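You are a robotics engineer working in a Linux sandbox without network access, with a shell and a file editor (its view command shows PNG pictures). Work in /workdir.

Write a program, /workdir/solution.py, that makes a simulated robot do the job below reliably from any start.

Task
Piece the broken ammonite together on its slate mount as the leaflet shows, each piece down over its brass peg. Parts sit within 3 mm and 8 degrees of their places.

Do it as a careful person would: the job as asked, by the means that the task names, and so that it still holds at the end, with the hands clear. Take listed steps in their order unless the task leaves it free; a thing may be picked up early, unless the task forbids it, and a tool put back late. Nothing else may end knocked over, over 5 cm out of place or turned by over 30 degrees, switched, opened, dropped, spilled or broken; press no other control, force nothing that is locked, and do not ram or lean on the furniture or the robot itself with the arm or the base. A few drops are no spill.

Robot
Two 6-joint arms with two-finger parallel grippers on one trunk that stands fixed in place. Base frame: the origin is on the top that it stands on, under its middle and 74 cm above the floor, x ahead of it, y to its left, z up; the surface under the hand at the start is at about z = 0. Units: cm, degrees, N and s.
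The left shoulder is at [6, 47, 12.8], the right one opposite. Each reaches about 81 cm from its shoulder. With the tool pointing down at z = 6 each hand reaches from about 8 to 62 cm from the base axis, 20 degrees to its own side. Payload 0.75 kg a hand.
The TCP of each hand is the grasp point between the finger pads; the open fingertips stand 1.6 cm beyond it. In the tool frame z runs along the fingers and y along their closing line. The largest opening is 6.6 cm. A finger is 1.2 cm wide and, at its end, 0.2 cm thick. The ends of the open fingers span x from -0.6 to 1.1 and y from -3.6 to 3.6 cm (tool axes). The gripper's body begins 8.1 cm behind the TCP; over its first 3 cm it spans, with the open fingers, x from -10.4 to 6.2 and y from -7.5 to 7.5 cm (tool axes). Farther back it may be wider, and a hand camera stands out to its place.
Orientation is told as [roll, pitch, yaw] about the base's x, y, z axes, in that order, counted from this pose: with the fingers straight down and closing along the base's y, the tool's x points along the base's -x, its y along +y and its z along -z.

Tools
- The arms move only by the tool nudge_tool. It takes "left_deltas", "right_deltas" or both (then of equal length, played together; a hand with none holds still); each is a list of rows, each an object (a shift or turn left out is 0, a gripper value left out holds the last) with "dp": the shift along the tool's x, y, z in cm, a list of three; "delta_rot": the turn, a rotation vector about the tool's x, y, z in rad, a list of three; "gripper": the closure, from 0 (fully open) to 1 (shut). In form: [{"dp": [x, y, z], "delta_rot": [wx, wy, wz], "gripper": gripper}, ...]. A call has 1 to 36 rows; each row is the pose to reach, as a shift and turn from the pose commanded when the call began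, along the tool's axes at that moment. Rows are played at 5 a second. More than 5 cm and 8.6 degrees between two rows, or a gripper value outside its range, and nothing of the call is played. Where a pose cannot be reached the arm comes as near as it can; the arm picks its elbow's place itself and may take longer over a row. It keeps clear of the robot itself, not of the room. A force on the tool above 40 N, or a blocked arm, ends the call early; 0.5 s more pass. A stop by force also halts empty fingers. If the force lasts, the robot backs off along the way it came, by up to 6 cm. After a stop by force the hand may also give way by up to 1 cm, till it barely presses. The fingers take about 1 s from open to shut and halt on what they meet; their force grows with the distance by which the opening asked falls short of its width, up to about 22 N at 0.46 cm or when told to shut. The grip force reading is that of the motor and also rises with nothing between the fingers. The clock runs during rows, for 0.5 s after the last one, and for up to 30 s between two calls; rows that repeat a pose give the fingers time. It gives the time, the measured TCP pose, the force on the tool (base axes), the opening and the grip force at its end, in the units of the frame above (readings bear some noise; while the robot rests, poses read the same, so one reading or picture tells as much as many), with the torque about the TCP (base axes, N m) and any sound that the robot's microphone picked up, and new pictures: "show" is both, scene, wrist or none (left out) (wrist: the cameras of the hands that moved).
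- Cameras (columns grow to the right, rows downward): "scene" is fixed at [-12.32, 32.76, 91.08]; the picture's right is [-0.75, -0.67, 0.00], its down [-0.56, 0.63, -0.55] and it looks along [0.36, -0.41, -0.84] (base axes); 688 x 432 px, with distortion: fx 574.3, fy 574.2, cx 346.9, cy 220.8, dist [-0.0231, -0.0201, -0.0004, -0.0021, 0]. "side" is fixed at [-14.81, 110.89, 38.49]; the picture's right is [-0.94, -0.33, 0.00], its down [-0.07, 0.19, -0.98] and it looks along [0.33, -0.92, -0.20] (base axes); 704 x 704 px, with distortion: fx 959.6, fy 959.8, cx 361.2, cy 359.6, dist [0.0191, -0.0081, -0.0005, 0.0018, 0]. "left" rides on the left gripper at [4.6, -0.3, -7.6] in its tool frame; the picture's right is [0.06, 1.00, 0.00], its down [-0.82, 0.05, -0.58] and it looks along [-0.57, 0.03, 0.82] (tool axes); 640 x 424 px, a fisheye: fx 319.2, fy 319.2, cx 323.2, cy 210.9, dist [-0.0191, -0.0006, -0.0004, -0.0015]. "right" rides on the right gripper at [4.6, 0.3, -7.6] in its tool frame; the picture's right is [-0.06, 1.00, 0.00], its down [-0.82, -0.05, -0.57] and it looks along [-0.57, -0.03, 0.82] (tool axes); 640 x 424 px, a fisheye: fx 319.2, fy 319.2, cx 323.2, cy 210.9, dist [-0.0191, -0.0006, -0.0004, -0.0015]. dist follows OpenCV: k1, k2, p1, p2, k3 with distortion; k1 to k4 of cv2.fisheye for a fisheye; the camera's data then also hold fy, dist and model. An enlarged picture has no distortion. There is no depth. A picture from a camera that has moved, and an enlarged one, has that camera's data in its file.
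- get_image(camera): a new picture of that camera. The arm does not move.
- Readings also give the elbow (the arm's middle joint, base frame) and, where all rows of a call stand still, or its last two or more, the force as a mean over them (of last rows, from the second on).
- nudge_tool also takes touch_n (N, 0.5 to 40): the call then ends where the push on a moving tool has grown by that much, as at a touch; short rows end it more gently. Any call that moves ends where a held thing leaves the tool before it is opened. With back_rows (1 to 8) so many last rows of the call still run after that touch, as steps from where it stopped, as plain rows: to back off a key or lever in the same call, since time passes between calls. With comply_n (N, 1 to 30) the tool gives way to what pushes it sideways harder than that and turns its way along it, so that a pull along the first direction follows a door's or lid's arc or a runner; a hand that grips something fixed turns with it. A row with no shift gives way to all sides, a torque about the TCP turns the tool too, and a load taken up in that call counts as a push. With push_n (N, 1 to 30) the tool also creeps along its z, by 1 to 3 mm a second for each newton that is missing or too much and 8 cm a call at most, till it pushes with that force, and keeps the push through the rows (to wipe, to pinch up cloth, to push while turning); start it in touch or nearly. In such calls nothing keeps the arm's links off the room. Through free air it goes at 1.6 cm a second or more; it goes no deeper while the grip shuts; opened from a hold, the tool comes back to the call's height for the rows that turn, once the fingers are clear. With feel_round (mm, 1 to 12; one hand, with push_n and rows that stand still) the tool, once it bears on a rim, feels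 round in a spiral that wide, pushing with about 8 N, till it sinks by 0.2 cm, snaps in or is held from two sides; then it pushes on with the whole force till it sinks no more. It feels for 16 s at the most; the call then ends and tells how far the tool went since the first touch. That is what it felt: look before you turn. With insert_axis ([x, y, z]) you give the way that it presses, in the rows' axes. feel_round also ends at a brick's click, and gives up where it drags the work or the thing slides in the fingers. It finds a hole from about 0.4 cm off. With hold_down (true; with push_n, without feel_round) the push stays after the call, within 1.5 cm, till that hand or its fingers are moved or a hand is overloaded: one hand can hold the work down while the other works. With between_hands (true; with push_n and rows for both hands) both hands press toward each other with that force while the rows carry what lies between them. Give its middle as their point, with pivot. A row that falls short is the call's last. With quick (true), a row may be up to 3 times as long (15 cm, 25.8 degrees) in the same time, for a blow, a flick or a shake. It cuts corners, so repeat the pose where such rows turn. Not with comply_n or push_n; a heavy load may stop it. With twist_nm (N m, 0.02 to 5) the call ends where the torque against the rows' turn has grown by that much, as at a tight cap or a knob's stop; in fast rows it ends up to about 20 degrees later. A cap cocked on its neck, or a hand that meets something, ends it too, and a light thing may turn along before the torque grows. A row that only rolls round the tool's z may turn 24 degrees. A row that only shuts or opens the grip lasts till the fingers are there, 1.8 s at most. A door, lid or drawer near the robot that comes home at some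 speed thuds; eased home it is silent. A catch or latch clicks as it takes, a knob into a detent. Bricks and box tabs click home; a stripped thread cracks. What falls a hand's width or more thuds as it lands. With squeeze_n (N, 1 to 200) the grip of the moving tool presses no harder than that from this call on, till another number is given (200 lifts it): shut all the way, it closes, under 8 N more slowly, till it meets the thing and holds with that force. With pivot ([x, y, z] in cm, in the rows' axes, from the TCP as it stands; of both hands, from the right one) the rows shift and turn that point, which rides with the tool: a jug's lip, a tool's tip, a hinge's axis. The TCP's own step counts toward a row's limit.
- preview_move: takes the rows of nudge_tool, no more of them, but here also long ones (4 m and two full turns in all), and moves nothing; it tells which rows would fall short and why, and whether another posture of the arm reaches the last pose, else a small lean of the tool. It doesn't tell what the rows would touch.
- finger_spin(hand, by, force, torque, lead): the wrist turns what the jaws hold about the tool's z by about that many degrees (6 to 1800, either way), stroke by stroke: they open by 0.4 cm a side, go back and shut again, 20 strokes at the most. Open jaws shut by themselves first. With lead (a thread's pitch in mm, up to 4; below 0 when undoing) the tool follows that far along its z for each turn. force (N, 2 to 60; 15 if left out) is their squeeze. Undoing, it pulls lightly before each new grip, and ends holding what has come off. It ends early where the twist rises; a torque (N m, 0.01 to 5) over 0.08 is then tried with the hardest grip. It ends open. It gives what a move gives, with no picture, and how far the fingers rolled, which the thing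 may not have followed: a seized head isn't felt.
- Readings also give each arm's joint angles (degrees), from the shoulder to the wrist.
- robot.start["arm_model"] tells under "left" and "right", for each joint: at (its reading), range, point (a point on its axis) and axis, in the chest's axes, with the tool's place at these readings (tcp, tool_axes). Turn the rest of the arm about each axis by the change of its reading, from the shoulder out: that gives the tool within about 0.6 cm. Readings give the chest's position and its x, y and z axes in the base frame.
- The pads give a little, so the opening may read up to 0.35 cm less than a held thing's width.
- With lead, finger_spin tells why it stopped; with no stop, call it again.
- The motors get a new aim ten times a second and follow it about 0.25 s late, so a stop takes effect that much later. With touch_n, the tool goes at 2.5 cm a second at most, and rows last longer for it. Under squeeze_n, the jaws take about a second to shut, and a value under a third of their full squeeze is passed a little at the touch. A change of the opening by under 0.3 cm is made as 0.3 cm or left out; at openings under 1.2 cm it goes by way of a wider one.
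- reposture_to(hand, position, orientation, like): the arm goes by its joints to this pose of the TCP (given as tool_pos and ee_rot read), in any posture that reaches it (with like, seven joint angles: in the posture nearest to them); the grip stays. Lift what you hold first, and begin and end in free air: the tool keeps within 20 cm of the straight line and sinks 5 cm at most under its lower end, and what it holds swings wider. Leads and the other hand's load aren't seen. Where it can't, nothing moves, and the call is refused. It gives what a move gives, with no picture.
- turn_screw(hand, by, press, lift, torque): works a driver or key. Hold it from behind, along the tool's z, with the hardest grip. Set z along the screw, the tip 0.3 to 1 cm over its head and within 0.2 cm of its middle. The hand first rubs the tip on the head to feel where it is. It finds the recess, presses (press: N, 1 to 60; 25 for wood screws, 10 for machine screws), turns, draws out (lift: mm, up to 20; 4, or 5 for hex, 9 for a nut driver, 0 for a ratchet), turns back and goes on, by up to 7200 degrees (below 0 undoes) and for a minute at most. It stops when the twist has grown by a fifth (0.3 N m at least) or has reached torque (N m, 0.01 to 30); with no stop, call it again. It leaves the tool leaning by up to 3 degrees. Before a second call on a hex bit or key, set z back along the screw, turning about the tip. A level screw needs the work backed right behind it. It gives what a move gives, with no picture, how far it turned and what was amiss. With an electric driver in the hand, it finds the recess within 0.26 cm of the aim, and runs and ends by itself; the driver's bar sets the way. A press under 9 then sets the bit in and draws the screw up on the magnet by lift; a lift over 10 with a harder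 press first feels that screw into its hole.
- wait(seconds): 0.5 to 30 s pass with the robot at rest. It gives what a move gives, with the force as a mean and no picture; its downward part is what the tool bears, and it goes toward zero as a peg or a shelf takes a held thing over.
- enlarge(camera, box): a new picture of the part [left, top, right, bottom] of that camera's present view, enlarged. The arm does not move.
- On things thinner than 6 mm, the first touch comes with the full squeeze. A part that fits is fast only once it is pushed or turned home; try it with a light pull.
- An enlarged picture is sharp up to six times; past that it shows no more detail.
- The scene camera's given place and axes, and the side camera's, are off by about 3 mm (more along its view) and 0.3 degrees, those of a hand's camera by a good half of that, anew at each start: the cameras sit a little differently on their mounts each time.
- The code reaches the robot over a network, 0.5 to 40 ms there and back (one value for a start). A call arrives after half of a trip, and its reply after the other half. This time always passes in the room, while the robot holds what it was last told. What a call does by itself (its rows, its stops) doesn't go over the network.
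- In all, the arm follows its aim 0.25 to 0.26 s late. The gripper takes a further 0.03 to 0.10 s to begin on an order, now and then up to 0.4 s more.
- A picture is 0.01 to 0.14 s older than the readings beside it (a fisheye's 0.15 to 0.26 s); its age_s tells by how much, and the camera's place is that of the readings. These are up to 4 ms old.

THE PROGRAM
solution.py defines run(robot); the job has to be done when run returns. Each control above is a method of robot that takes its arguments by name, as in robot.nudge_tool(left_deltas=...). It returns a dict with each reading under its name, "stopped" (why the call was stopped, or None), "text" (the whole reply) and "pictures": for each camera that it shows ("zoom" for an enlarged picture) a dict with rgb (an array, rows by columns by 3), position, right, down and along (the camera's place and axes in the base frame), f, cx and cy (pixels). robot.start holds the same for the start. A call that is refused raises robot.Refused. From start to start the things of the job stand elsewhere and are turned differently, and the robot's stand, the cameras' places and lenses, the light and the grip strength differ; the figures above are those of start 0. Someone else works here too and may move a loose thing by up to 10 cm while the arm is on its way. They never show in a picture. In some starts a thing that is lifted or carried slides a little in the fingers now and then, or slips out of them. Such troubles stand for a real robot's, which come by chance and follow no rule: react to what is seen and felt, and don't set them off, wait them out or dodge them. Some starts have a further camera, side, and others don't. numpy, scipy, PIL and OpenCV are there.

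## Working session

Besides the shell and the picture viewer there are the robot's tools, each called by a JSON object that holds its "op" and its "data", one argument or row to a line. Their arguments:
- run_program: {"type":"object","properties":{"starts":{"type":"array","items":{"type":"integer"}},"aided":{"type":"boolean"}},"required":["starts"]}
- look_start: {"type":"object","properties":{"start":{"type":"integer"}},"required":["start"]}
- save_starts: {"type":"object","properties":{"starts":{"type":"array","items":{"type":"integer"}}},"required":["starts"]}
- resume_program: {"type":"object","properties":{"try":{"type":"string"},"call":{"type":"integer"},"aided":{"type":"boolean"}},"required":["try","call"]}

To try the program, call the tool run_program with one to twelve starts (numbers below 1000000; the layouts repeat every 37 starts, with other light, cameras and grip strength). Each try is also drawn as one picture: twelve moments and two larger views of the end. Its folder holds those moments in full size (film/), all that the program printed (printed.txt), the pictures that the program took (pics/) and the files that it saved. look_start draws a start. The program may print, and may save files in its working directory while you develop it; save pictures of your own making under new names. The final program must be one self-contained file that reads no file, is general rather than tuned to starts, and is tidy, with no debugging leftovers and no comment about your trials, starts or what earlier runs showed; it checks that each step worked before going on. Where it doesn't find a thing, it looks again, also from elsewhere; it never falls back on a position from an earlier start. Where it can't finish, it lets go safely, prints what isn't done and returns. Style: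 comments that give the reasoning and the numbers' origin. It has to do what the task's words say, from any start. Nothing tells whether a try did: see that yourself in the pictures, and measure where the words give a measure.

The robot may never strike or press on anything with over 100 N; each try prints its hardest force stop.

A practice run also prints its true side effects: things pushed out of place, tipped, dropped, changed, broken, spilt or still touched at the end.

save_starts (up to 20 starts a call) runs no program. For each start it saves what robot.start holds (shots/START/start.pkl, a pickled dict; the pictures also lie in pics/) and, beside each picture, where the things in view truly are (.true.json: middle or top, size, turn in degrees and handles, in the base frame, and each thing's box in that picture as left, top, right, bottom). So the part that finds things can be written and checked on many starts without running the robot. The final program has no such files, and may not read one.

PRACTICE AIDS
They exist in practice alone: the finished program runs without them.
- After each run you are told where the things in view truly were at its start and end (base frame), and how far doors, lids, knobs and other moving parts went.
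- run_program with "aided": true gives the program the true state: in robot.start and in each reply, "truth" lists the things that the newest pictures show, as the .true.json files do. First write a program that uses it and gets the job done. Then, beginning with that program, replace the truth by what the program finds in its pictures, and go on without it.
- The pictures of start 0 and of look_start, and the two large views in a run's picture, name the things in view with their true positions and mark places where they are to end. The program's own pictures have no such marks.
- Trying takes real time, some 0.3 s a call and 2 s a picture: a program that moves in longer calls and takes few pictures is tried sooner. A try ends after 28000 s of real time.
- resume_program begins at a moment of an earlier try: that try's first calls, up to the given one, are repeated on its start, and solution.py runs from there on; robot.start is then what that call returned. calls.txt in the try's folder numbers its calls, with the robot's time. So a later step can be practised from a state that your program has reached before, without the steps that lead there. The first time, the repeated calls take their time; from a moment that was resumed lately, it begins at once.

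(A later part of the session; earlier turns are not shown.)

```bash
cd /workdir && ls runs/029_start1003 && cat runs/029_start1003/printed.txt
cat > /tmp/chk.py <<'E'
import numpy as np, sys
sys.path.insert(0,'/workdir')
import solution as S
D={
1000:((32.5,-6.0,-90),[(26.7,-10.4,3.6,129),(25.7,-2.7,3.5,76),(30.6,2.5,3.3,24),(36.9,1.8,3.2,-29),(39.9,-3.2,3.0,-79),(38.1,-7.9,2.9,-132),(33.7,-9.3,2.8,177),(30.3,-7.0,2.7,125),(30.1,-3.3,2.6,72)]),
1001:((32.8,-4.8,-89),[(27.1,-9.4,3.6,128),(26.0,-1.5,3.5,77),(30.9,3.6,3.3,24),(37.2,2.9,3.2,-28),(40.2,-1.9,3.0,-80),(38.5,-6.8,2.9,-131),(34.1,-8.2,2.8,177),(30.7,-5.8,2.7,125),(30.3,-2.1,2.6,73)]),
1002:((34.4,-5.0,-90),[(28.6,-9.4,3.6,128),(27.6,-1.6,3.5,76),(32.6,3.4,3.3,24),(38.9,2.6,3.2,-28),(41.8,-2.2,3.0,-80),(40.0,-7.0,2.9,-132),(35.5,-8.4,2.8,176),(32.2,-6.0,2.7,125),(31.9,-2.3,2.6,73)]),
1003:((33.5,4.8,-87),[(28.0,0.1,3.6,131),(26.5,7.9,3.5,79),(31.2,13.1,3.3,27),(37.5,12.7,3.2,-26),(40.8,8.0,3.0,-77),(39.2,3.1,2.9,-130),(34.9,1.4,2.8,179),(31.3,3.6,2.7,126),(30.9,7.4,2.6,78)]),
1004:((32.5,-1.0,-90),[(26.8,-5.4,3.6,128),(25.7,2.4,3.5,77),(30.5,7.4,3.3,24),(36.9,6.8,3.2,-28),(39.9,1.9,3.0,-80),(38.1,-3.0,2.9,-132),(33.7,-4.3,2.8,177),(30.3,-2.0,2.7,124),(30.0,1.8,2.6,73)]),
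1005:((29.8,-1.5,-88),[(24.3,-6.1,3.6,131),(22.9,1.6,3.5,79),(27.5,6.8,3.3,26),(33.9,6.4,3.2,-26),(37.0,1.6,3.0,-78),(35.5,-3.3,2.9,-130),(31.1,-4.8,2.8,178),(27.6,-2.6,2.7,126),(27.2,1.2,2.6,74)]),
1006:((32.6,-6.1,-90),[(26.8,-10.5,3.6,129),(25.7,-2.7,3.5,76),(30.7,2.3,3.3,24),(37.0,1.6,3.2,-27),(40.0,-3.2,3.0,-80),(38.2,-8.0,2.9,-132),(33.8,-9.4,2.8,177),(30.4,-7.2,2.7,124),(30.1,-3.4,2.6,72)]),
1007:((24.9,4.2,-171),[(19.6,9.2,3.6,48),(27.1,11.5,3.5,-5),(32.8,7.5,3.3,-57),(33.2,1.1,3.2,-108),(28.9,-2.6,3.0,-160),(23.8,-1.7,2.9,146),(21.8,2.4,2.8,96),(23.5,6.3,2.7,43),(27.2,7.1,2.6,-9)]),
1008:((30.4,-6.9,-90),[(24.6,-11.4,3.6,128),(23.6,-3.6,3.5,76),(28.4,1.5,3.3,24),(34.7,0.9,3.2,-27),(37.7,-4.1,3.0,-79),(36.0,-8.9,2.9,-131),(31.6,-10.3,2.8,177),(28.2,-8.0,2.7,128),(27.9,-4.2,2.6,73)]),
1009:((28.6,-8.4,2),[(33.2,-14.1,3.6,-140),(25.4,-15.3,3.5,168),(20.3,-10.5,3.3,116),(20.8,-4.1,3.2,64),(25.6,-1.0,3.0,12),(30.4,-2.7,2.9,-40),(31.9,-7.0,2.8,-92),(29.7,-10.6,2.7,-144),(25.9,-10.9,2.6,165)]),
1010:((32.5,-1.0,-90),[(26.7,-5.5,3.6,128),(25.7,2.4,3.5,74),(30.6,7.5,3.3,23),(36.9,6.7,3.2,-28),(39.9,1.8,3.0,-79),(38.1,-3.0,2.9,-134),(33.7,-4.4,2.8,176),(30.3,-2.0,2.7,123),(30.1,1.7,2.6,72)]),
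1011:((34.2,-11.4,-89),[(28.5,-16.0,3.6,129),(27.2,-8.1,3.5,77),(32.1,-2.9,3.3,25),(38.4,-3.6,3.2,-27),(41.5,-8.4,3.0,-79),(39.8,-13.2,2.9,-130),(35.4,-14.7,2.8,178),(31.9,-12.5,2.7,125),(31.7,-8.7,2.6,73)]),
}
R=np.array([(-5.8,-4.45,3.6,128),(-6.85,3.35,3.5,76),(-1.9,8.4,3.3,24),(4.4,7.7,3.2,-28),(7.4,2.85,3.0,-80),(5.6,-1.95,2.9,-132),(1.2,-3.4,2.8,176),(-2.2,-1.0,2.7,124),(-2.5,2.8,2.6,72)])
for s,(m,p) in D.items():
    p=np.array(p);a=np.radians(m[2]+90);c,n=np.cos(a),np.sin(a)
    e=R[:,:2]@np.array([[c,n],[-n,c]])+m[:2]
    d=np.hypot(*(p[:,:2]-e).T); dy=(p[:,3]-R[:,3]-m[2]-90+180)%360-180
    print(s,'max xy %.2f'%d.max(),'max dz %.1f'%abs(p[:,2]-R[:,2]).max(),'max yaw %.0f'%abs(dy).max())
E
python /tmp/chk.py; grep -n -i "out of reach" runs/029_start1003/calls.txt | head
```

```text
calls.txt
film
film.png
pics
printed.txt
solution.py
piece 6: the left arm stopped: out of reach
All nine pieces sit on their pegs.
1000 max xy 0.14 max dz 0.0 max yaw 1
1001 max xy 0.16 max dz 0.0 max yaw 1
1002 max xy 0.14 max dz 0.0 max yaw 1
1003 max xy 0.11 max dz 0.0 max yaw 3
1004 max xy 0.11 max dz 0.0 max yaw 1
1005 max xy 0.15 max dz 0.0 max yaw 1
1006 max xy 0.10 max dz 0.0 max yaw 1
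1007 max xy 0.15 max dz 0.0 max yaw 1
1008 max xy 0.14 max dz 0.0 max yaw 4
1009 max xy 0.18 max dz 0.0 max yaw 1
1010 max xy 0.14 max dz 0.0 max yaw 2
1011 max xy 0.14 max dz 0.0 max yaw 1
```

View /workdir/runs/029_start1003/film.png

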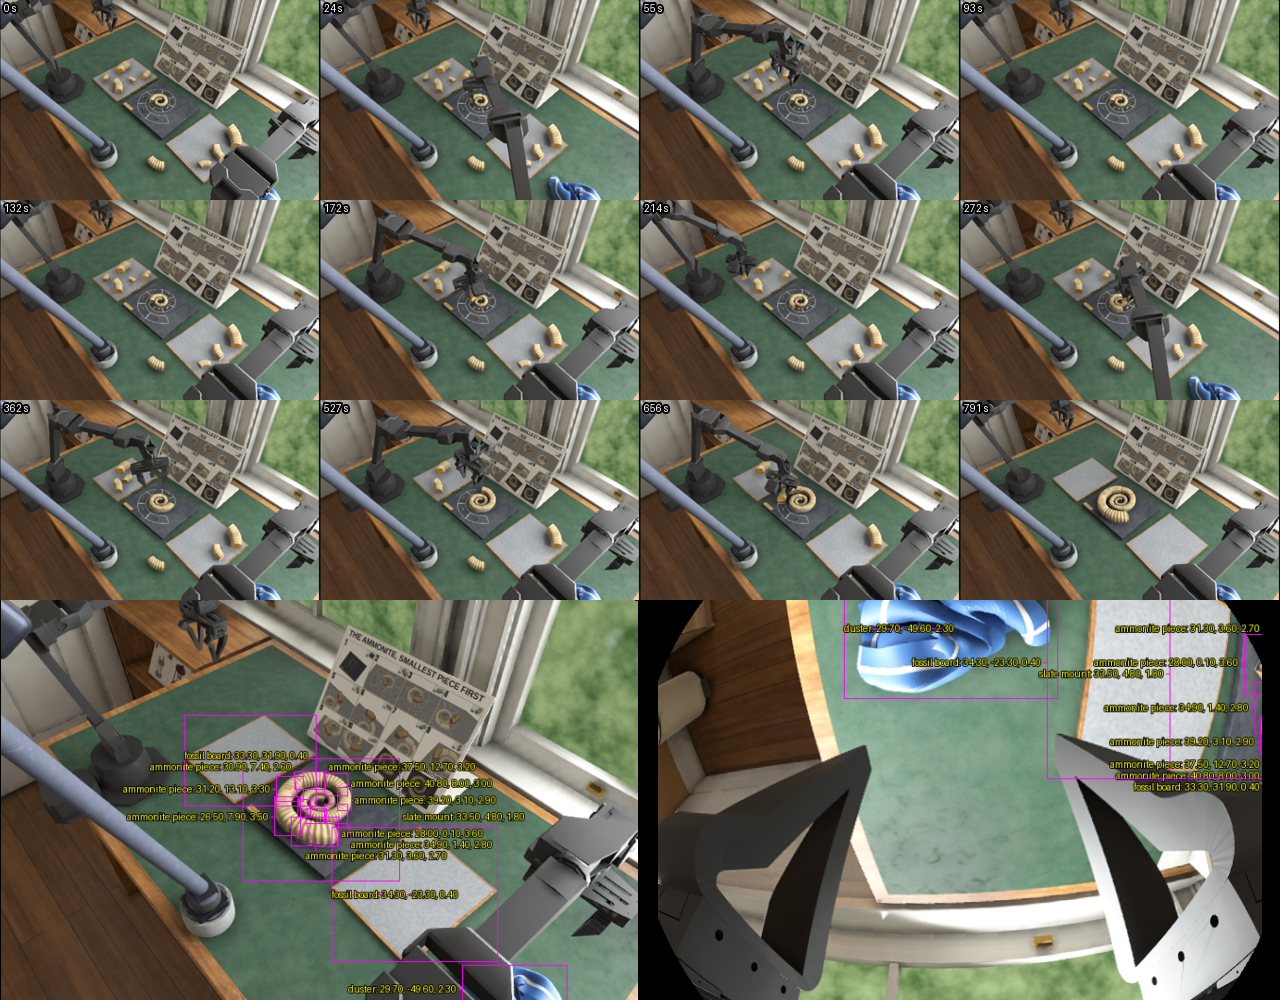

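View /workdir/runs/029_start1011/film.png

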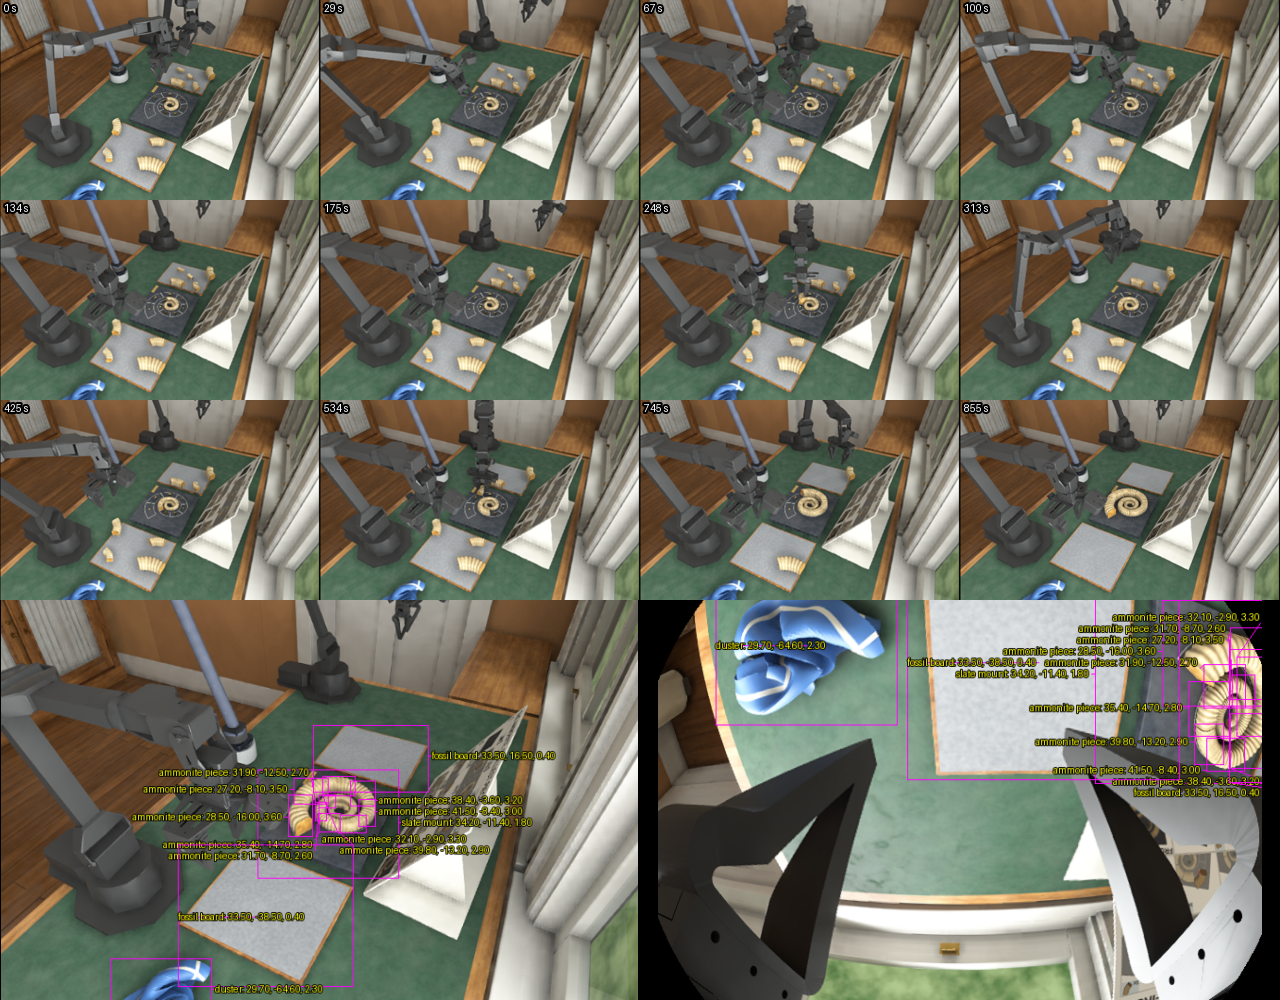

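```bash
cd /workdir && cmp solution.py runs/029_start1011/solution.py && echo same; head -c 600 runs/029_start1003/calls.txt; echo; awk '{print}' runs/029_start1003/calls.txt | grep -n -i -E "stop|reach|short" | cut -c1-260 | head; for s in 1007 1011; do grep -i -E "thud|sound|left the tool" runs/029_start$s/calls.txt | cut -c1-260 | head -5; done
```

```text
same
1 1.1 s reposture_to
2 2.1 s reposture_to
3 8.1 s nudge_tool
4 8.1 s get_image
5 13.6 s nudge_tool
6 13.7 s get_image
7 19.3 s nudge_tool
8 19.4 s get_image
9 24.4 s nudge_tool
10 24.4 s get_image
11 28.3 s nudge_tool
12 28.3 s get_image
13 33.4 s nudge_tool
14 33.4 s get_image
15 39.1 s nudge_tool
16 39.2 s get_image
17 47.1 s nudge_tool
18 48.6 s nudge_tool
19 54.6 s nudge_tool
20 54.6 s get_image
21 60.5 s nudge_tool
22 60.6 s get_image
23 66.0 s nudge_tool
24 66.1 s get_image
25 71.3 s nudge_tool
26 71.4 s get_image
27 74.8 s nudge_tool
28 74.9 s get_image
29 80.0 s nudge_tool
30 80.0 s ge
```

```bash
cd /workdir && sed -n 1090,1606p solution.py | cut -c1-100 | head -c 29000
```

```text
def apart(k, one, other):
    """How far any point of piece k is moved between two poses."""
    return norm(apply(one, ROUGH[k]) - apply(other, ROUGH[k])).max()


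class Job:
    def __init__(self, robot):
        self.robot = robot
        self.arms = [Arm(robot, "right"), Arm(robot, "left")]
        self.arm = None         # the one at work; the other waits at its own side
        self.mount = None
        self.mount_in_doubt = False
        self.loose = {}         # piece -> where it was last seen
        self.seated = set()
        self.held = None        # the pose of the piece in the hand, in the tool frame
        self.clinging = False   # whether it stays on a finger when the hand opens
        self.failed = []        # the steps in a row that have not got the piece off the ground
        self.surveys = 0

    @property
    def unseated(self):
        return [k for k in range(PIECES) if k not in self.seated]

    def planner(self, k):
        return Planner(self.mount, self.seated, self.loose, k)

    # ---- moving about

    @property
    def free_air(self):
        """The height above which nothing is in the way, not even a piece that stands on end."""
        tops = [apply(pose, ROUGH[k])[..., 2].max() + 1.5 for k, pose in self.loose.items()]
        return max([CARRY_HEIGHT] + tops)

    def travel(self, goal, hanging=FINGERTIP + 0.5):
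        """Take the tool up, across and down to the goal, with this much hanging below it."""
        start, end = (raised(pose, self.free_air + hanging) for pose in (self.arm.pose, goal))
        # While it turns, the gripper's body keeps off the leaflet and the trunk as at both ends.
        far = max(overhang(start), overhang(end), 0 if self.mount is None else far_edge(self.mount))
        near = min(7, *(apply(pose, BODY)[:, 0].min() for pose in (start, end)))
        # It turns at an easy lean, and that way round which keeps the last joint within its range.
        heading, *_, roll = self.arm.joints_for(end) - self.arm.joints_for(start)
        poses = [start]
        for target, swing in ((eased(start), 0), (eased(end), heading - roll), (end, 0)):
            for pose in line(poses[-1], target, 3, 7.5 * DEG, swing):
                ahead = max(0, near - apply(pose, BODY)[:, 0].min()) - max(0, overhang(pose) - far)
                poses.append(shift(ahead) @ pose)
        self.arm.move(*poses, goal)

    @staticmethod
    def waiting_pose(arm):
        return shift(arm.shoulder[0] + 27, arm.shoulder[1], 24) @ DOWN

    def use(self, arm):
        if self.arm not in (None, arm):
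            self.travel(self.waiting_pose(self.arm))
        self.arm = arm

    def look_from(self, ahead, aside):
        self.travel(shift(ahead, aside * np.sign(self.arm.shoulder[1]), 22) @ DOWN)
        return self.arm.look()

    def look_at(self, point, roll, lean, sway, distance, back=1):
        """A view of a point; the tool leans farther toward the shoulder where it must to reach."""
        heading = math.atan2(*(point - self.arm.shoulder)[1::-1])
        for extra in range(30):
            pose = (level_pose(*point, heading) @ shift(-extra / 2) @ turn(y=-(lean + extra) * DEG)
                    @ turn(x=sway * DEG) @ DOWN @ turn(z=roll * DEG) @ shift(back, 0, -distance))
            if self.arm.reaches(pose):
                break
        self.travel(pose)
        return self.arm.look()

    # ---- finding things

    def search_mount(self, spread):
        for lookout in MOUNT_LOOKOUTS:
            view = self.look_from(*lookout)
            fit = find_mount(view, self.seated, spread)
            if fit:
                return view, fit
        raise Setback("the mount's outlines are not to be seen")

    def calibrate(self):
        """Calibrate both arms on the mount.  The first also settles where the mount is."""
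        for arm in self.arms:
            arm.errors = np.zeros(len(UNKNOWNS))
            arm.reposture(self.waiting_pose(arm))
        for arm in self.arms:
            self.use(arm)
            view, fit = self.search_mount(UNCALIBRATED)
            sightings, leeway = [(arm.joints, view.pose, fit)], 0.001
            if arm is self.arms[0]:
                self.mount, leeway = levelled(fit.pose, SLATE_TOP), 5
            self.mount, misfit = arm.calibrate(sightings, self.mount, leeway)
            for angles in CALIBRATION_VIEWS[::1 if arm.joints[5] < 0 else -1]:
                view = self.look_at(self.mount[:3, 3], *angles)
                fit = MountFit(view, self.mount, (), self.mount[:3, 3], spread_of(1, 3),
                               (12, 12, 8, 5, 3, 2))
                fit = fit if fit.good else find_mount(view, (), UNCALIBRATED)
                if fit:
                    sightings.append((arm.joints, view.pose, fit))
                    self.mount, misfit = arm.calibrate(sightings, self.mount, leeway)
            if len(sightings) < 5 or misfit > 7:
                raise Setback("the views of the mount do not agree")
        # The arms agree with each other only if the mount has stayed put all the while.
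        self.use(self.arms[0])
        view = self.look_at(self.mount[:3, 3], 0, 15, 0, 14)
        fit = MountFit(view, self.mount, (), self.mount[:3, 3], spread_of(0.1, 0.3), (5, 3, 2))
        if not fit.good:
            raise Setback("the mount was moved meanwhile")

    @property
    def ammonite(self):
        return mount_bodies(self.mount, self.seated, pegs=False)

    def astray(self, k, pose):
        """A mark-down for a pose that floats over a board or is sunk in the ground or the ammonite.
        A piece looks much like its neighbour in size seen from nearer or farther, which would
        do just that."""
        points = apply(pose, ROUGH[k])
        on_slate = (abs(apply(inv(self.mount), points)[..., :2]) < SLATE_HALF - 0.5).all(-1)
        gap = (points[..., 2] - SLATE_TOP * on_slate).min()
        floating = 0 if on_slate.any() else gap - BOARD_TOP
        to_spine = min(norm(rings.mean(1) - points.mean((0, 1))).min() for rings in self.ammonite)
        return 0.3 * max(0, floating - 0.4, -gap - 0.4, HALF_WIDTH[k] + 0.3 - to_spine)

    def candidates(self, view, kinds, attitudes):
        """What may be loose pieces in a view, as (merit, k, pose)."""
        found = []
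        for k, guess in spot_pieces(view, kinds, attitudes, view.pose[:2, 3] + [12, 0], 20):
            for windows in (FROM_AFAR, FROM_CLOSE):     # a board's wooden rim can mislead the first
                pose, share = fit_piece([view], k, guess, spread_of(1, [8, 8, 15]), windows)
                found.append((merit_of([view], k, pose, share) - self.astray(k, pose), k, pose))
        return found

    def table_views(self):
        for lookouts in PIECE_LOOKOUTS:
            for arm in sorted(self.arms, key=lambda arm: arm is not self.arm):
                self.use(arm)
                for lookout in lookouts:
                    yield self.look_from(*lookout).without(self.ammonite, 2)

    def survey(self, fallen=()):
        """Look the table over until every loose piece is found, each at a place of its own."""
        self.surveys += 1
        if self.surveys > SURVEYS:
            raise Setback("it is nowhere to be seen")
        # The end of a big piece can pass for a small one that has fallen over, so these are masked.
        found, others = [], [apply(self.loose[j], ROUGH[j]) for j in self.loose if j not in fallen]
        for view in self.table_views():
            found += self.candidates(view, self.unseated, UPRIGHT)
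            found += self.candidates(view.without(others, 2), fallen, TUMBLED) if fallen else []
            places, sure = {}, 0
            for merit, k, pose in sorted(found, key=FIRST, reverse=True):
                taken = any(norm((pose @ MIDDLE[k] - other @ MIDDLE[j])[:2, 3])
                            < HALF_WIDTH[j] + HALF_WIDTH[k] - 0.3 for j, other in places.items())
                if merit > (SURE if k in self.loose else LIKELY) and k not in places and not taken:
                    places[k] = pose
                    sure += merit > SURE
            if sure == len(self.unseated):
                break
        self.loose.update(places)

    def sight(self, k, whole):
        """The merit and pose of piece k in views from several sides: at its last place, or else
        among the shapes round about that are not other pieces, or else on top of the ammonite."""
        views, last = [view.without(self.ammonite, 2) for view in whole], self.loose[k]
        merit, pose = locate(views, k, [(view, last) for view in views])
        if merit < SURE:
            for j in set(self.loose) - {k}:
                other, share = fit_piece(views, j, self.loose[j], spread_of(1, 15))
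                if share > SURE:
                    views = [view.without([apply(other, ROUGH[j])], 2) for view in views]
            merit, pose = locate(views, k, [(view, last) for view in views])
        for plane, attitudes in itertools.product((ON_BOARD, ON_TABLE), (UPRIGHT, TUMBLED)):
            if merit < SURE:
                guesses = [(view, guess) for view in views for _, guess in
                           spot_pieces(view, [k], attitudes, last[:2, 3], 14, plane)]
                merit, pose = max((merit, pose), locate(views, k, guesses), key=FIRST)
        if merit < SURE:
            guesses = [fitted(views, k, guess, (5, 5, 3, 3, 2))[1]
                       for guess in spot_on_ammonite(views, k, self.mount)]
            bare_merit, on_top = best_fit(whole, k, guesses + [pose, last], FROM_CLOSE)
            if bare_merit > max(merit, LIKELY):     # against more shell, one edge in seven is lost
                against_shell = in_sight(whole, k, on_top) - in_sight(views, k, on_top)
                merit, pose = bare_merit + against_shell / 7, on_top
        if tilt_of(pose) < 20 * DEG:     # a small tilt is mostly the fit's error
            flat, share = fit_piece(views, k, levelled(pose), LEVEL)
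            pose = flat if merit_of(views, k, flat, share) > merit - 0.06 else pose
        # A poor fit still counts where it bears out what was seen before.
        return merit - self.astray(k, pose) + (SURE - LIKELY) * (apart(k, pose, last) < 0.7), pose

    def search(self, k):
        """Look from three sides at the piece's last place, then at the ammonite, and then look the
        whole table over."""
        for place in (self.loose[k] @ MIDDLE[k], self.mount @ POLE) if k in self.loose else ():
            rolls = (-110, 0, 110) if self.arm.joints[5] < 0 else (110, 0, -110)
            views = [self.look_at(place[:3, 3], roll, 10, 0, 16, back=4.5) for roll in rolls]
            merit, pose = self.sight(k, views)
            if merit > LIKELY:
                self.loose[k] = pose
            if merit > SURE:
                return
        self.survey([k])

    def examine(self, k):
        """Plan the next step, and fix the piece's pose from two sides on the way down to it."""
        for _ in range(4):
            if k not in self.loose:
                raise Setback("it has not been seen")
            expected = self.loose[k]
            step = self.planner(k).plan(self.arms, self.failed)
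            self.use(step.arm)
            self.travel(expected @ step.tool @ STANDOFF @ shift(0, 4, -3))
            first = self.arm.look()
            self.arm.move(expected @ step.tool @ STANDOFF)
            merit, pose = self.sight(k, [first, self.arm.look()])
            if merit < SURE:
                self.search(k)
                continue
            self.loose[k] = pose
            if apart(k, pose, expected) < 1.5:
                return step
        raise Setback("its pose is not the same from one look to the next")

    def check_hold(self, k, among_others=False):
        """Update `held`, for the piece may have slid in the fingers.  Gives the view."""
        if self.arm.opening < HALF_WIDTH[k]:
            raise Setback("it is not in the fingers")
        view, tool = self.arm.look(), self.arm.pose
        if among_others:
            view = view.without(mount_bodies(self.mount, self.seated), 4)
        pose, share = fit_piece([view], k, self.piece, spread_of(0.02, 0.2), (3, 2, 2))
        # It may have been turned a little as the pads closed, or have swung or slid between them.
        far, loose = (20, 12, 7, 5, 3, 2, 2), spread_of(0.5, [2, 10, 5])
        guesses = [(np.eye(4), spread_of(0.1, [0.3, 0.3, 3]), far)]
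        guesses += [(turn(y=pitch * DEG), loose, far) for pitch in (0, -15, 15, -30, 30)]
        guesses += [(jolt, loose, FROM_CLOSE) for jolt in jolts(20, spread_of(0.1, [2, 5, 2]))]
        for slip, spread, windows in guesses:
            if share > (0.88 if windows is far else 0.75):
                break
            guess = tool @ PAD @ slip @ inv(PAD) @ self.held
            other, other_share = fit_piece([view], k, guess, spread, windows)
            if other_share > share + 0.06:
                pose, share = other, other_share
        if share < 0.5:
            raise Setback("what the fingers hold does not look like it")
        self.held = inv(tool) @ pose
        return view.without([apply(pose, ROUGH[k])], 6)

    def sits(self, k, seat):
        view = self.arm.look().without(mount_bodies(self.mount, self.seated), 3)
        pose, share = fit_piece([view], k, seat, spread_of(0.15, 1.5), (5, 3, 2, 2))
        return share > 0.78 and norm(pose[:3, 3] - seat[:3, 3]) < 0.45

    def inspect(self):
        """Strike off any seated piece in whose place the slate shows."""
        view = self.look_at(self.mount[:3, 3], 0, 0, 0, 14)
        for k in sorted(self.seated):
            own = view.cover([apply(self.mount @ SEAT[k], ROUGH[k])]) & view.clear
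            own = cv2.erode(own.astype(np.uint8), disc(3)) > 0
            own &= ~view.cover(mount_bodies(self.mount, self.seated - {k}))
            bare = (view.warm[own] < -0.9).sum()
            if bare > 20 + 0.35 * own.sum():
                self.seated.remove(k)
                self.loose[k] = self.mount @ SEAT[k]

    # ---- handling a piece

    @property
    def piece(self):
        return self.arm.pose @ self.held

    def move_piece(self, *poses, **options):
        self.arm.move(*(pose @ inv(self.held) for pose in poses), **options)

    def jutting(self, k, pose):
        """How far the fingertips stand out below the held piece when it has this pose."""
        return max(0, lowest(k, pose) - lowest_tip(pose @ inv(self.held), self.arm.opening))

    def carry_over(self, k, pose):
        tool = pose @ inv(self.held)
        hanging = max(tool[2, 3] - lowest(k, pose), self.arm.pose[2, 3] - lowest(k, self.piece))
        self.travel(shift(z=max(0, CARRY_HEIGHT - lowest(k, pose))) @ tool, hanging)

    def pick(self, k, step):
        arm, lying = self.arm, self.loose[k]
        tool = lying @ step.tool
        tool = tool @ shift(z=-max(0, lowest(k, lying) + 0.3 - lowest_tip(tool, step.opening)))
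        arm.grip(step.opening)
        arm.move(tool @ shift(z=-HEIGHT[k] - 0.3))
        arm.move(tool, stride=1, free=False)
        short = (inv(arm.pose) @ lying @ MIDDLE[k])[2, 3] - FINGERTIP   # of the piece's middle
        if short > 0.45 * HALF_WIDTH[k]:    # farther up its flanks slope too much to be held
            raise Setback("the fingers did not get down beside it")
        if short > 0.1:     # a finger that is pressed on to something would jam as it shuts
            arm.move(arm.pose @ shift(z=0.1), free=False)
        arm.grip(0)
        # The fingers centre the piece between them and leave it lying as it was otherwise.
        self.held = inv(arm.pose) @ lying
        self.held[1, 3] += ((inv(step.tool) - self.held) @ MIDDLE[k])[1, 3]
        try:
            self.check_hold(k)
        except Setback:     # whatever it is, it is not to be lifted
            self.let_go(k)
            raise
        arm.move(shift(z=1.5) @ arm.pose, stride=0.8)

    def let_go(self, k):
        """Take the push off, open no wider than the next whorl allows, and draw back."""
        arm, before = self.arm, (self.loose[k], self.held)
        arm.move(arm.pose, free=False)
        self.loose[k], self.held = self.piece, None
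        arm.grip(arm.opening + 0.9 + 0.08 * k)
        if abs(arm.pose[2, 1]) > 0.7:   # a tipped piece sinks as the lower finger slides out
            self.loose[k] = levelled(self.loose[k], SLATE_TOP)
            level_back = shift(*-2 * HALF_WIDTH[k] * arm.pose[:2, 2])
            arm.move(level_back @ arm.pose, stride=0.3, free=False)
        clear = arm.pose @ STANDOFF
        arm.move(clear, shift(z=1) @ clear, stride=0.8)
        arm.grip(0)     # if the piece has come up with one finger, this takes hold of it again
        self.clinging = arm.opening > HALF_WIDTH[k]
        if self.clinging:
            self.loose[k], self.held = before
            raise Setback("it clings to a finger")
        arm.grip(FULL_OPENING)

    def lay_down(self, k, place):
        place = shift(z=self.jutting(k, place)) @ place
        self.move_piece(shift(z=0.8) @ place, stride=2)
        self.move_piece(shift(z=-0.2) @ place, stride=0.4, free=False)
        self.let_go(k)

    def lever_off(self, k, place):
        """A piece that clings to a finger comes off when one end is pressed on the ground."""
        arm = self.arm
        tools = [swung(k, place, inv(self.held), pitch) @ inv(self.held) for pitch in (25, -25)]
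        tool = min(tools, key=lambda tool: (not arm.reaches(tool), lean_of(tool)))
        arm.move(shift(z=1) @ tool, stride=2)
        arm.grip(arm.opening + 1.3)
        arm.move(shift(z=-2) @ tool, stride=0.3, free=False)    # some 10 N, as soft as the arm is
        self.let_go(k)

    def slide(self, k, step):
        """Push the piece with the shut fingertips, and leave it upward and a little backward."""
        arm, start = self.arm, self.loose[k] @ step.tool
        arm.grip(0)
        arm.move(start @ shift(z=-HEIGHT[k]))
        self.loose[k] = step.place
        arm.move(start, step.place @ step.tool, stride=0.5, free=False)
        arm.move(shift(*(start - arm.pose)[:3, 3] / 8) @ arm.pose @ STANDOFF, stride=1)
        arm.grip(FULL_OPENING)

    def find_seat(self, k):
        """The seat's pose as this arm sees it.  The piece is held near it, at the places where most
        of the outlines show beside it."""
        view = self.check_hold(k)
        camera = inv(self.piece) @ view.pose
        lines, seat = apply(self.mount, LINE_POINTS), self.mount @ SEAT[k]
        lookouts = []
        for along, across in itertools.product((0, -2, 2), (0, -3, 3, -5.5, 5.5)):
            pose = raised(seat @ shift(along, across), CARRY_HEIGHT)
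            view.pose = pose @ camera
            free = view.clear & ~view.cover(mount_bodies(self.mount, self.seated), 3)
            showing = inside(free, view.project(lines)) & (norm(lines - seat[:3, 3]) < 12)
            if self.arm.reaches(pose @ inv(self.held)):
                lookouts.append((min(showing.sum(), 70) - math.hypot(along, across), pose))
        # Glare and shadow can blot out lines, so the later looks ask for less.
        for enough, (_, pose) in zip((0.75, 0.6, 0.5), sorted(lookouts, key=FIRST, reverse=True)):
            self.carry_over(k, pose)
            fit = MountFit(self.check_hold(k), self.mount, self.seated, seat[:3, 3],
                           spread_of([0.3, 0.3, 0.05], [0.15, 0.15, 0.7]))
            self.mount_in_doubt = fit.hits < 15 or fit.share < enough
            if not self.mount_in_doubt:
                self.mount = levelled(fit.pose, SLATE_TOP)
                return fit.pose @ SEAT[k]
        raise Setback("its seat is not to be seen where it was, or not within reach")

    def seat_piece(self, k):
        """Put the held piece down over its peg and let go."""
        arm, seat = self.arm, self.find_seat(k)
        drift = np.zeros(2)     # friction takes the hand aside on its way down, alike each time
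        for offset in PEG_SEARCH:
            tool = seat @ inv(self.held)
            if self.jutting(k, seat) > 0 or lean_of(tool) > 38 * DEG or not arm.attains(tool):
                raise Setback("it has slid too far in the fingers")
            # The piece comes down a little outward of its place, where the gap between the broken
            # faces is wider, and moves in just above the peg.
            over = seat @ shift(*(offset - drift), PEG_HEIGHT + 0.35)
            for height in (HEIGHT[k], 0.25):
                self.move_piece(over @ shift(0.15, -0.7, height), stride=1.5)
            self.check_hold(k, among_others=True)
            if angle_between(self.piece, seat) > 10 * DEG:
                raise Setback("it has swung in the fingers on its way down")
            self.move_piece(over, stride=0.4)
            for good_enough in (0.06, 0.07, 0.09, 0.11, 0.13):
                error = (over - self.piece)[:3, 3]
                if norm(error[:2]) < good_enough:
                    break
                arm.trim(self.piece[:3, 3], error)
            above = self.piece
            arm.move(shift(z=(seat - above)[2, 3] - 0.35) @ arm.pose, stride=0.3, free=False)
            drift = np.clip((inv(seat) @ (self.piece - above))[:2, 3], -0.25, 0.25)
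            self.check_hold(k, among_others=True)
            height = (self.piece - seat)[2, 3]
            if height < PEG_HEIGHT - 0.3:       # the peg is in the socket
                if height > 0.2:
                    arm.move(shift(z=-height - 0.35) @ arm.pose, stride=0.3, free=False)
                self.let_go(k)
                if not self.sits(k, seat):
                    raise Setback("it does not seem to sit in its outline")
                self.loose[k] = self.mount @ SEAT[k]
                return
            arm.move(shift(z=0.6) @ arm.pose, stride=0.4)
        raise Setback("it does not go down over its peg")

    # ---- the course of the job

    def advance(self, k):
        """Take one step with piece k."""
        step = self.examine(k)
        if self.is_home(k):
            return
        self.failed.append(step)    # until the piece is lifted
        if step.opening == 0:
            self.slide(k, step)
            return
        self.pick(k, step)
        self.failed = []
        if step.place is None:
            self.seat_piece(k)
        else:
            self.carry_over(k, step.place)
            self.check_hold(k)
            self.lay_down(k, step.place)

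    def is_home(self, k):
        """Lying flat this near to its place, a piece can only be down over its peg."""
        return k in self.loose and apart(k, self.loose[k], self.mount @ SEAT[k]) < 0.4

    def free_hand(self, k):
        """After a setback: rise, put down a piece that is still held, and open."""
        arm = self.arm
        if self.held is not None and arm.opening < HALF_WIDTH[k]:
            self.loose[k], self.held = levelled(self.piece, SLATE_TOP), None    # it fell from here
        arm.move(raised(arm.pose, CARRY_HEIGHT + 3), stride=1.5, free=False)
        if self.held is not None:
            place = self.planner(k).place_for(Step(arm, inv(self.held)))
            self.carry_over(k, place)
            put_down = self.lever_off if self.clinging else self.lay_down
            put_down(k, place)
        self.clinging = False
        arm.grip(FULL_OPENING)

    def recover(self, k):
        """After a setback, empty the hand and find out how things stand."""
        self.free_hand(k)
        if self.arm.interrupted:        # it may have run into the mount
            self.mount_in_doubt = True
            self.arm.move(raised(self.arm.pose, 20), free=False)
            self.arm.reposture(self.arm.pose)
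        if self.mount_in_doubt:
            self.mount_in_doubt = False
            self.mount = levelled(self.search_mount(LEVEL)[1].pose, SLATE_TOP)
            self.inspect()
        if len(self.failed) == 2:       # something else may have been put in the fingers' way
            self.survey([k])
        self.search(k)

    def attempt(self, what, action, *arguments, times=1):
        for _ in range(times):
            try:
                action(*arguments)
                return True
            except (Setback, self.robot.Refused) as setback:
                print(f"{what}: {setback}")
        return False

    def work(self):
        if not self.attempt("calibration", self.calibrate, times=4):
            return
        self.attempt("survey", self.survey, times=2)
        steps = collections.Counter()
        while self.unseated and steps[self.unseated[0]] < STEPS_PER_PIECE:
            k = self.unseated[0]
            steps[k] += 1
            what = f"piece {k + 1}"
            if not (self.attempt(what, self.advance, k)
                    or self.attempt(what, self.recover, k, times=4)):
                return
            if self.is_home(k):
                del self.loose[k]
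                self.seated.add(k)
                self.failed = []
            if not self.unseated:
                self.attempt("last look", self.inspect, times=2)

    def withdraw(self):
        if self.held is not None:   # it could not be put back, so it is set down where it is
            k, piece = self.unseated[0], eased(self.arm.pose) @ self.held
            place = shift(z=SLATE_TOP - lowest(k, piece)) @ piece
            if not self.attempt("setting down", self.lay_down, k, place, times=2):
                self.attempt("letting go", self.arm.grip, FULL_OPENING)
        self.attempt("withdrawing", self.use, None, times=3)


def run(robot):
    job = Job(robot)
    job.work()
    job.withdraw()
    if job.unseated:
        left = ", ".join(str(k + 1) for k in job.unseated)
        print(f"Not done: these pieces are not seated (1 is the smallest): {left}.")
    else:
        print("All nine pieces sit on their pegs.")
```

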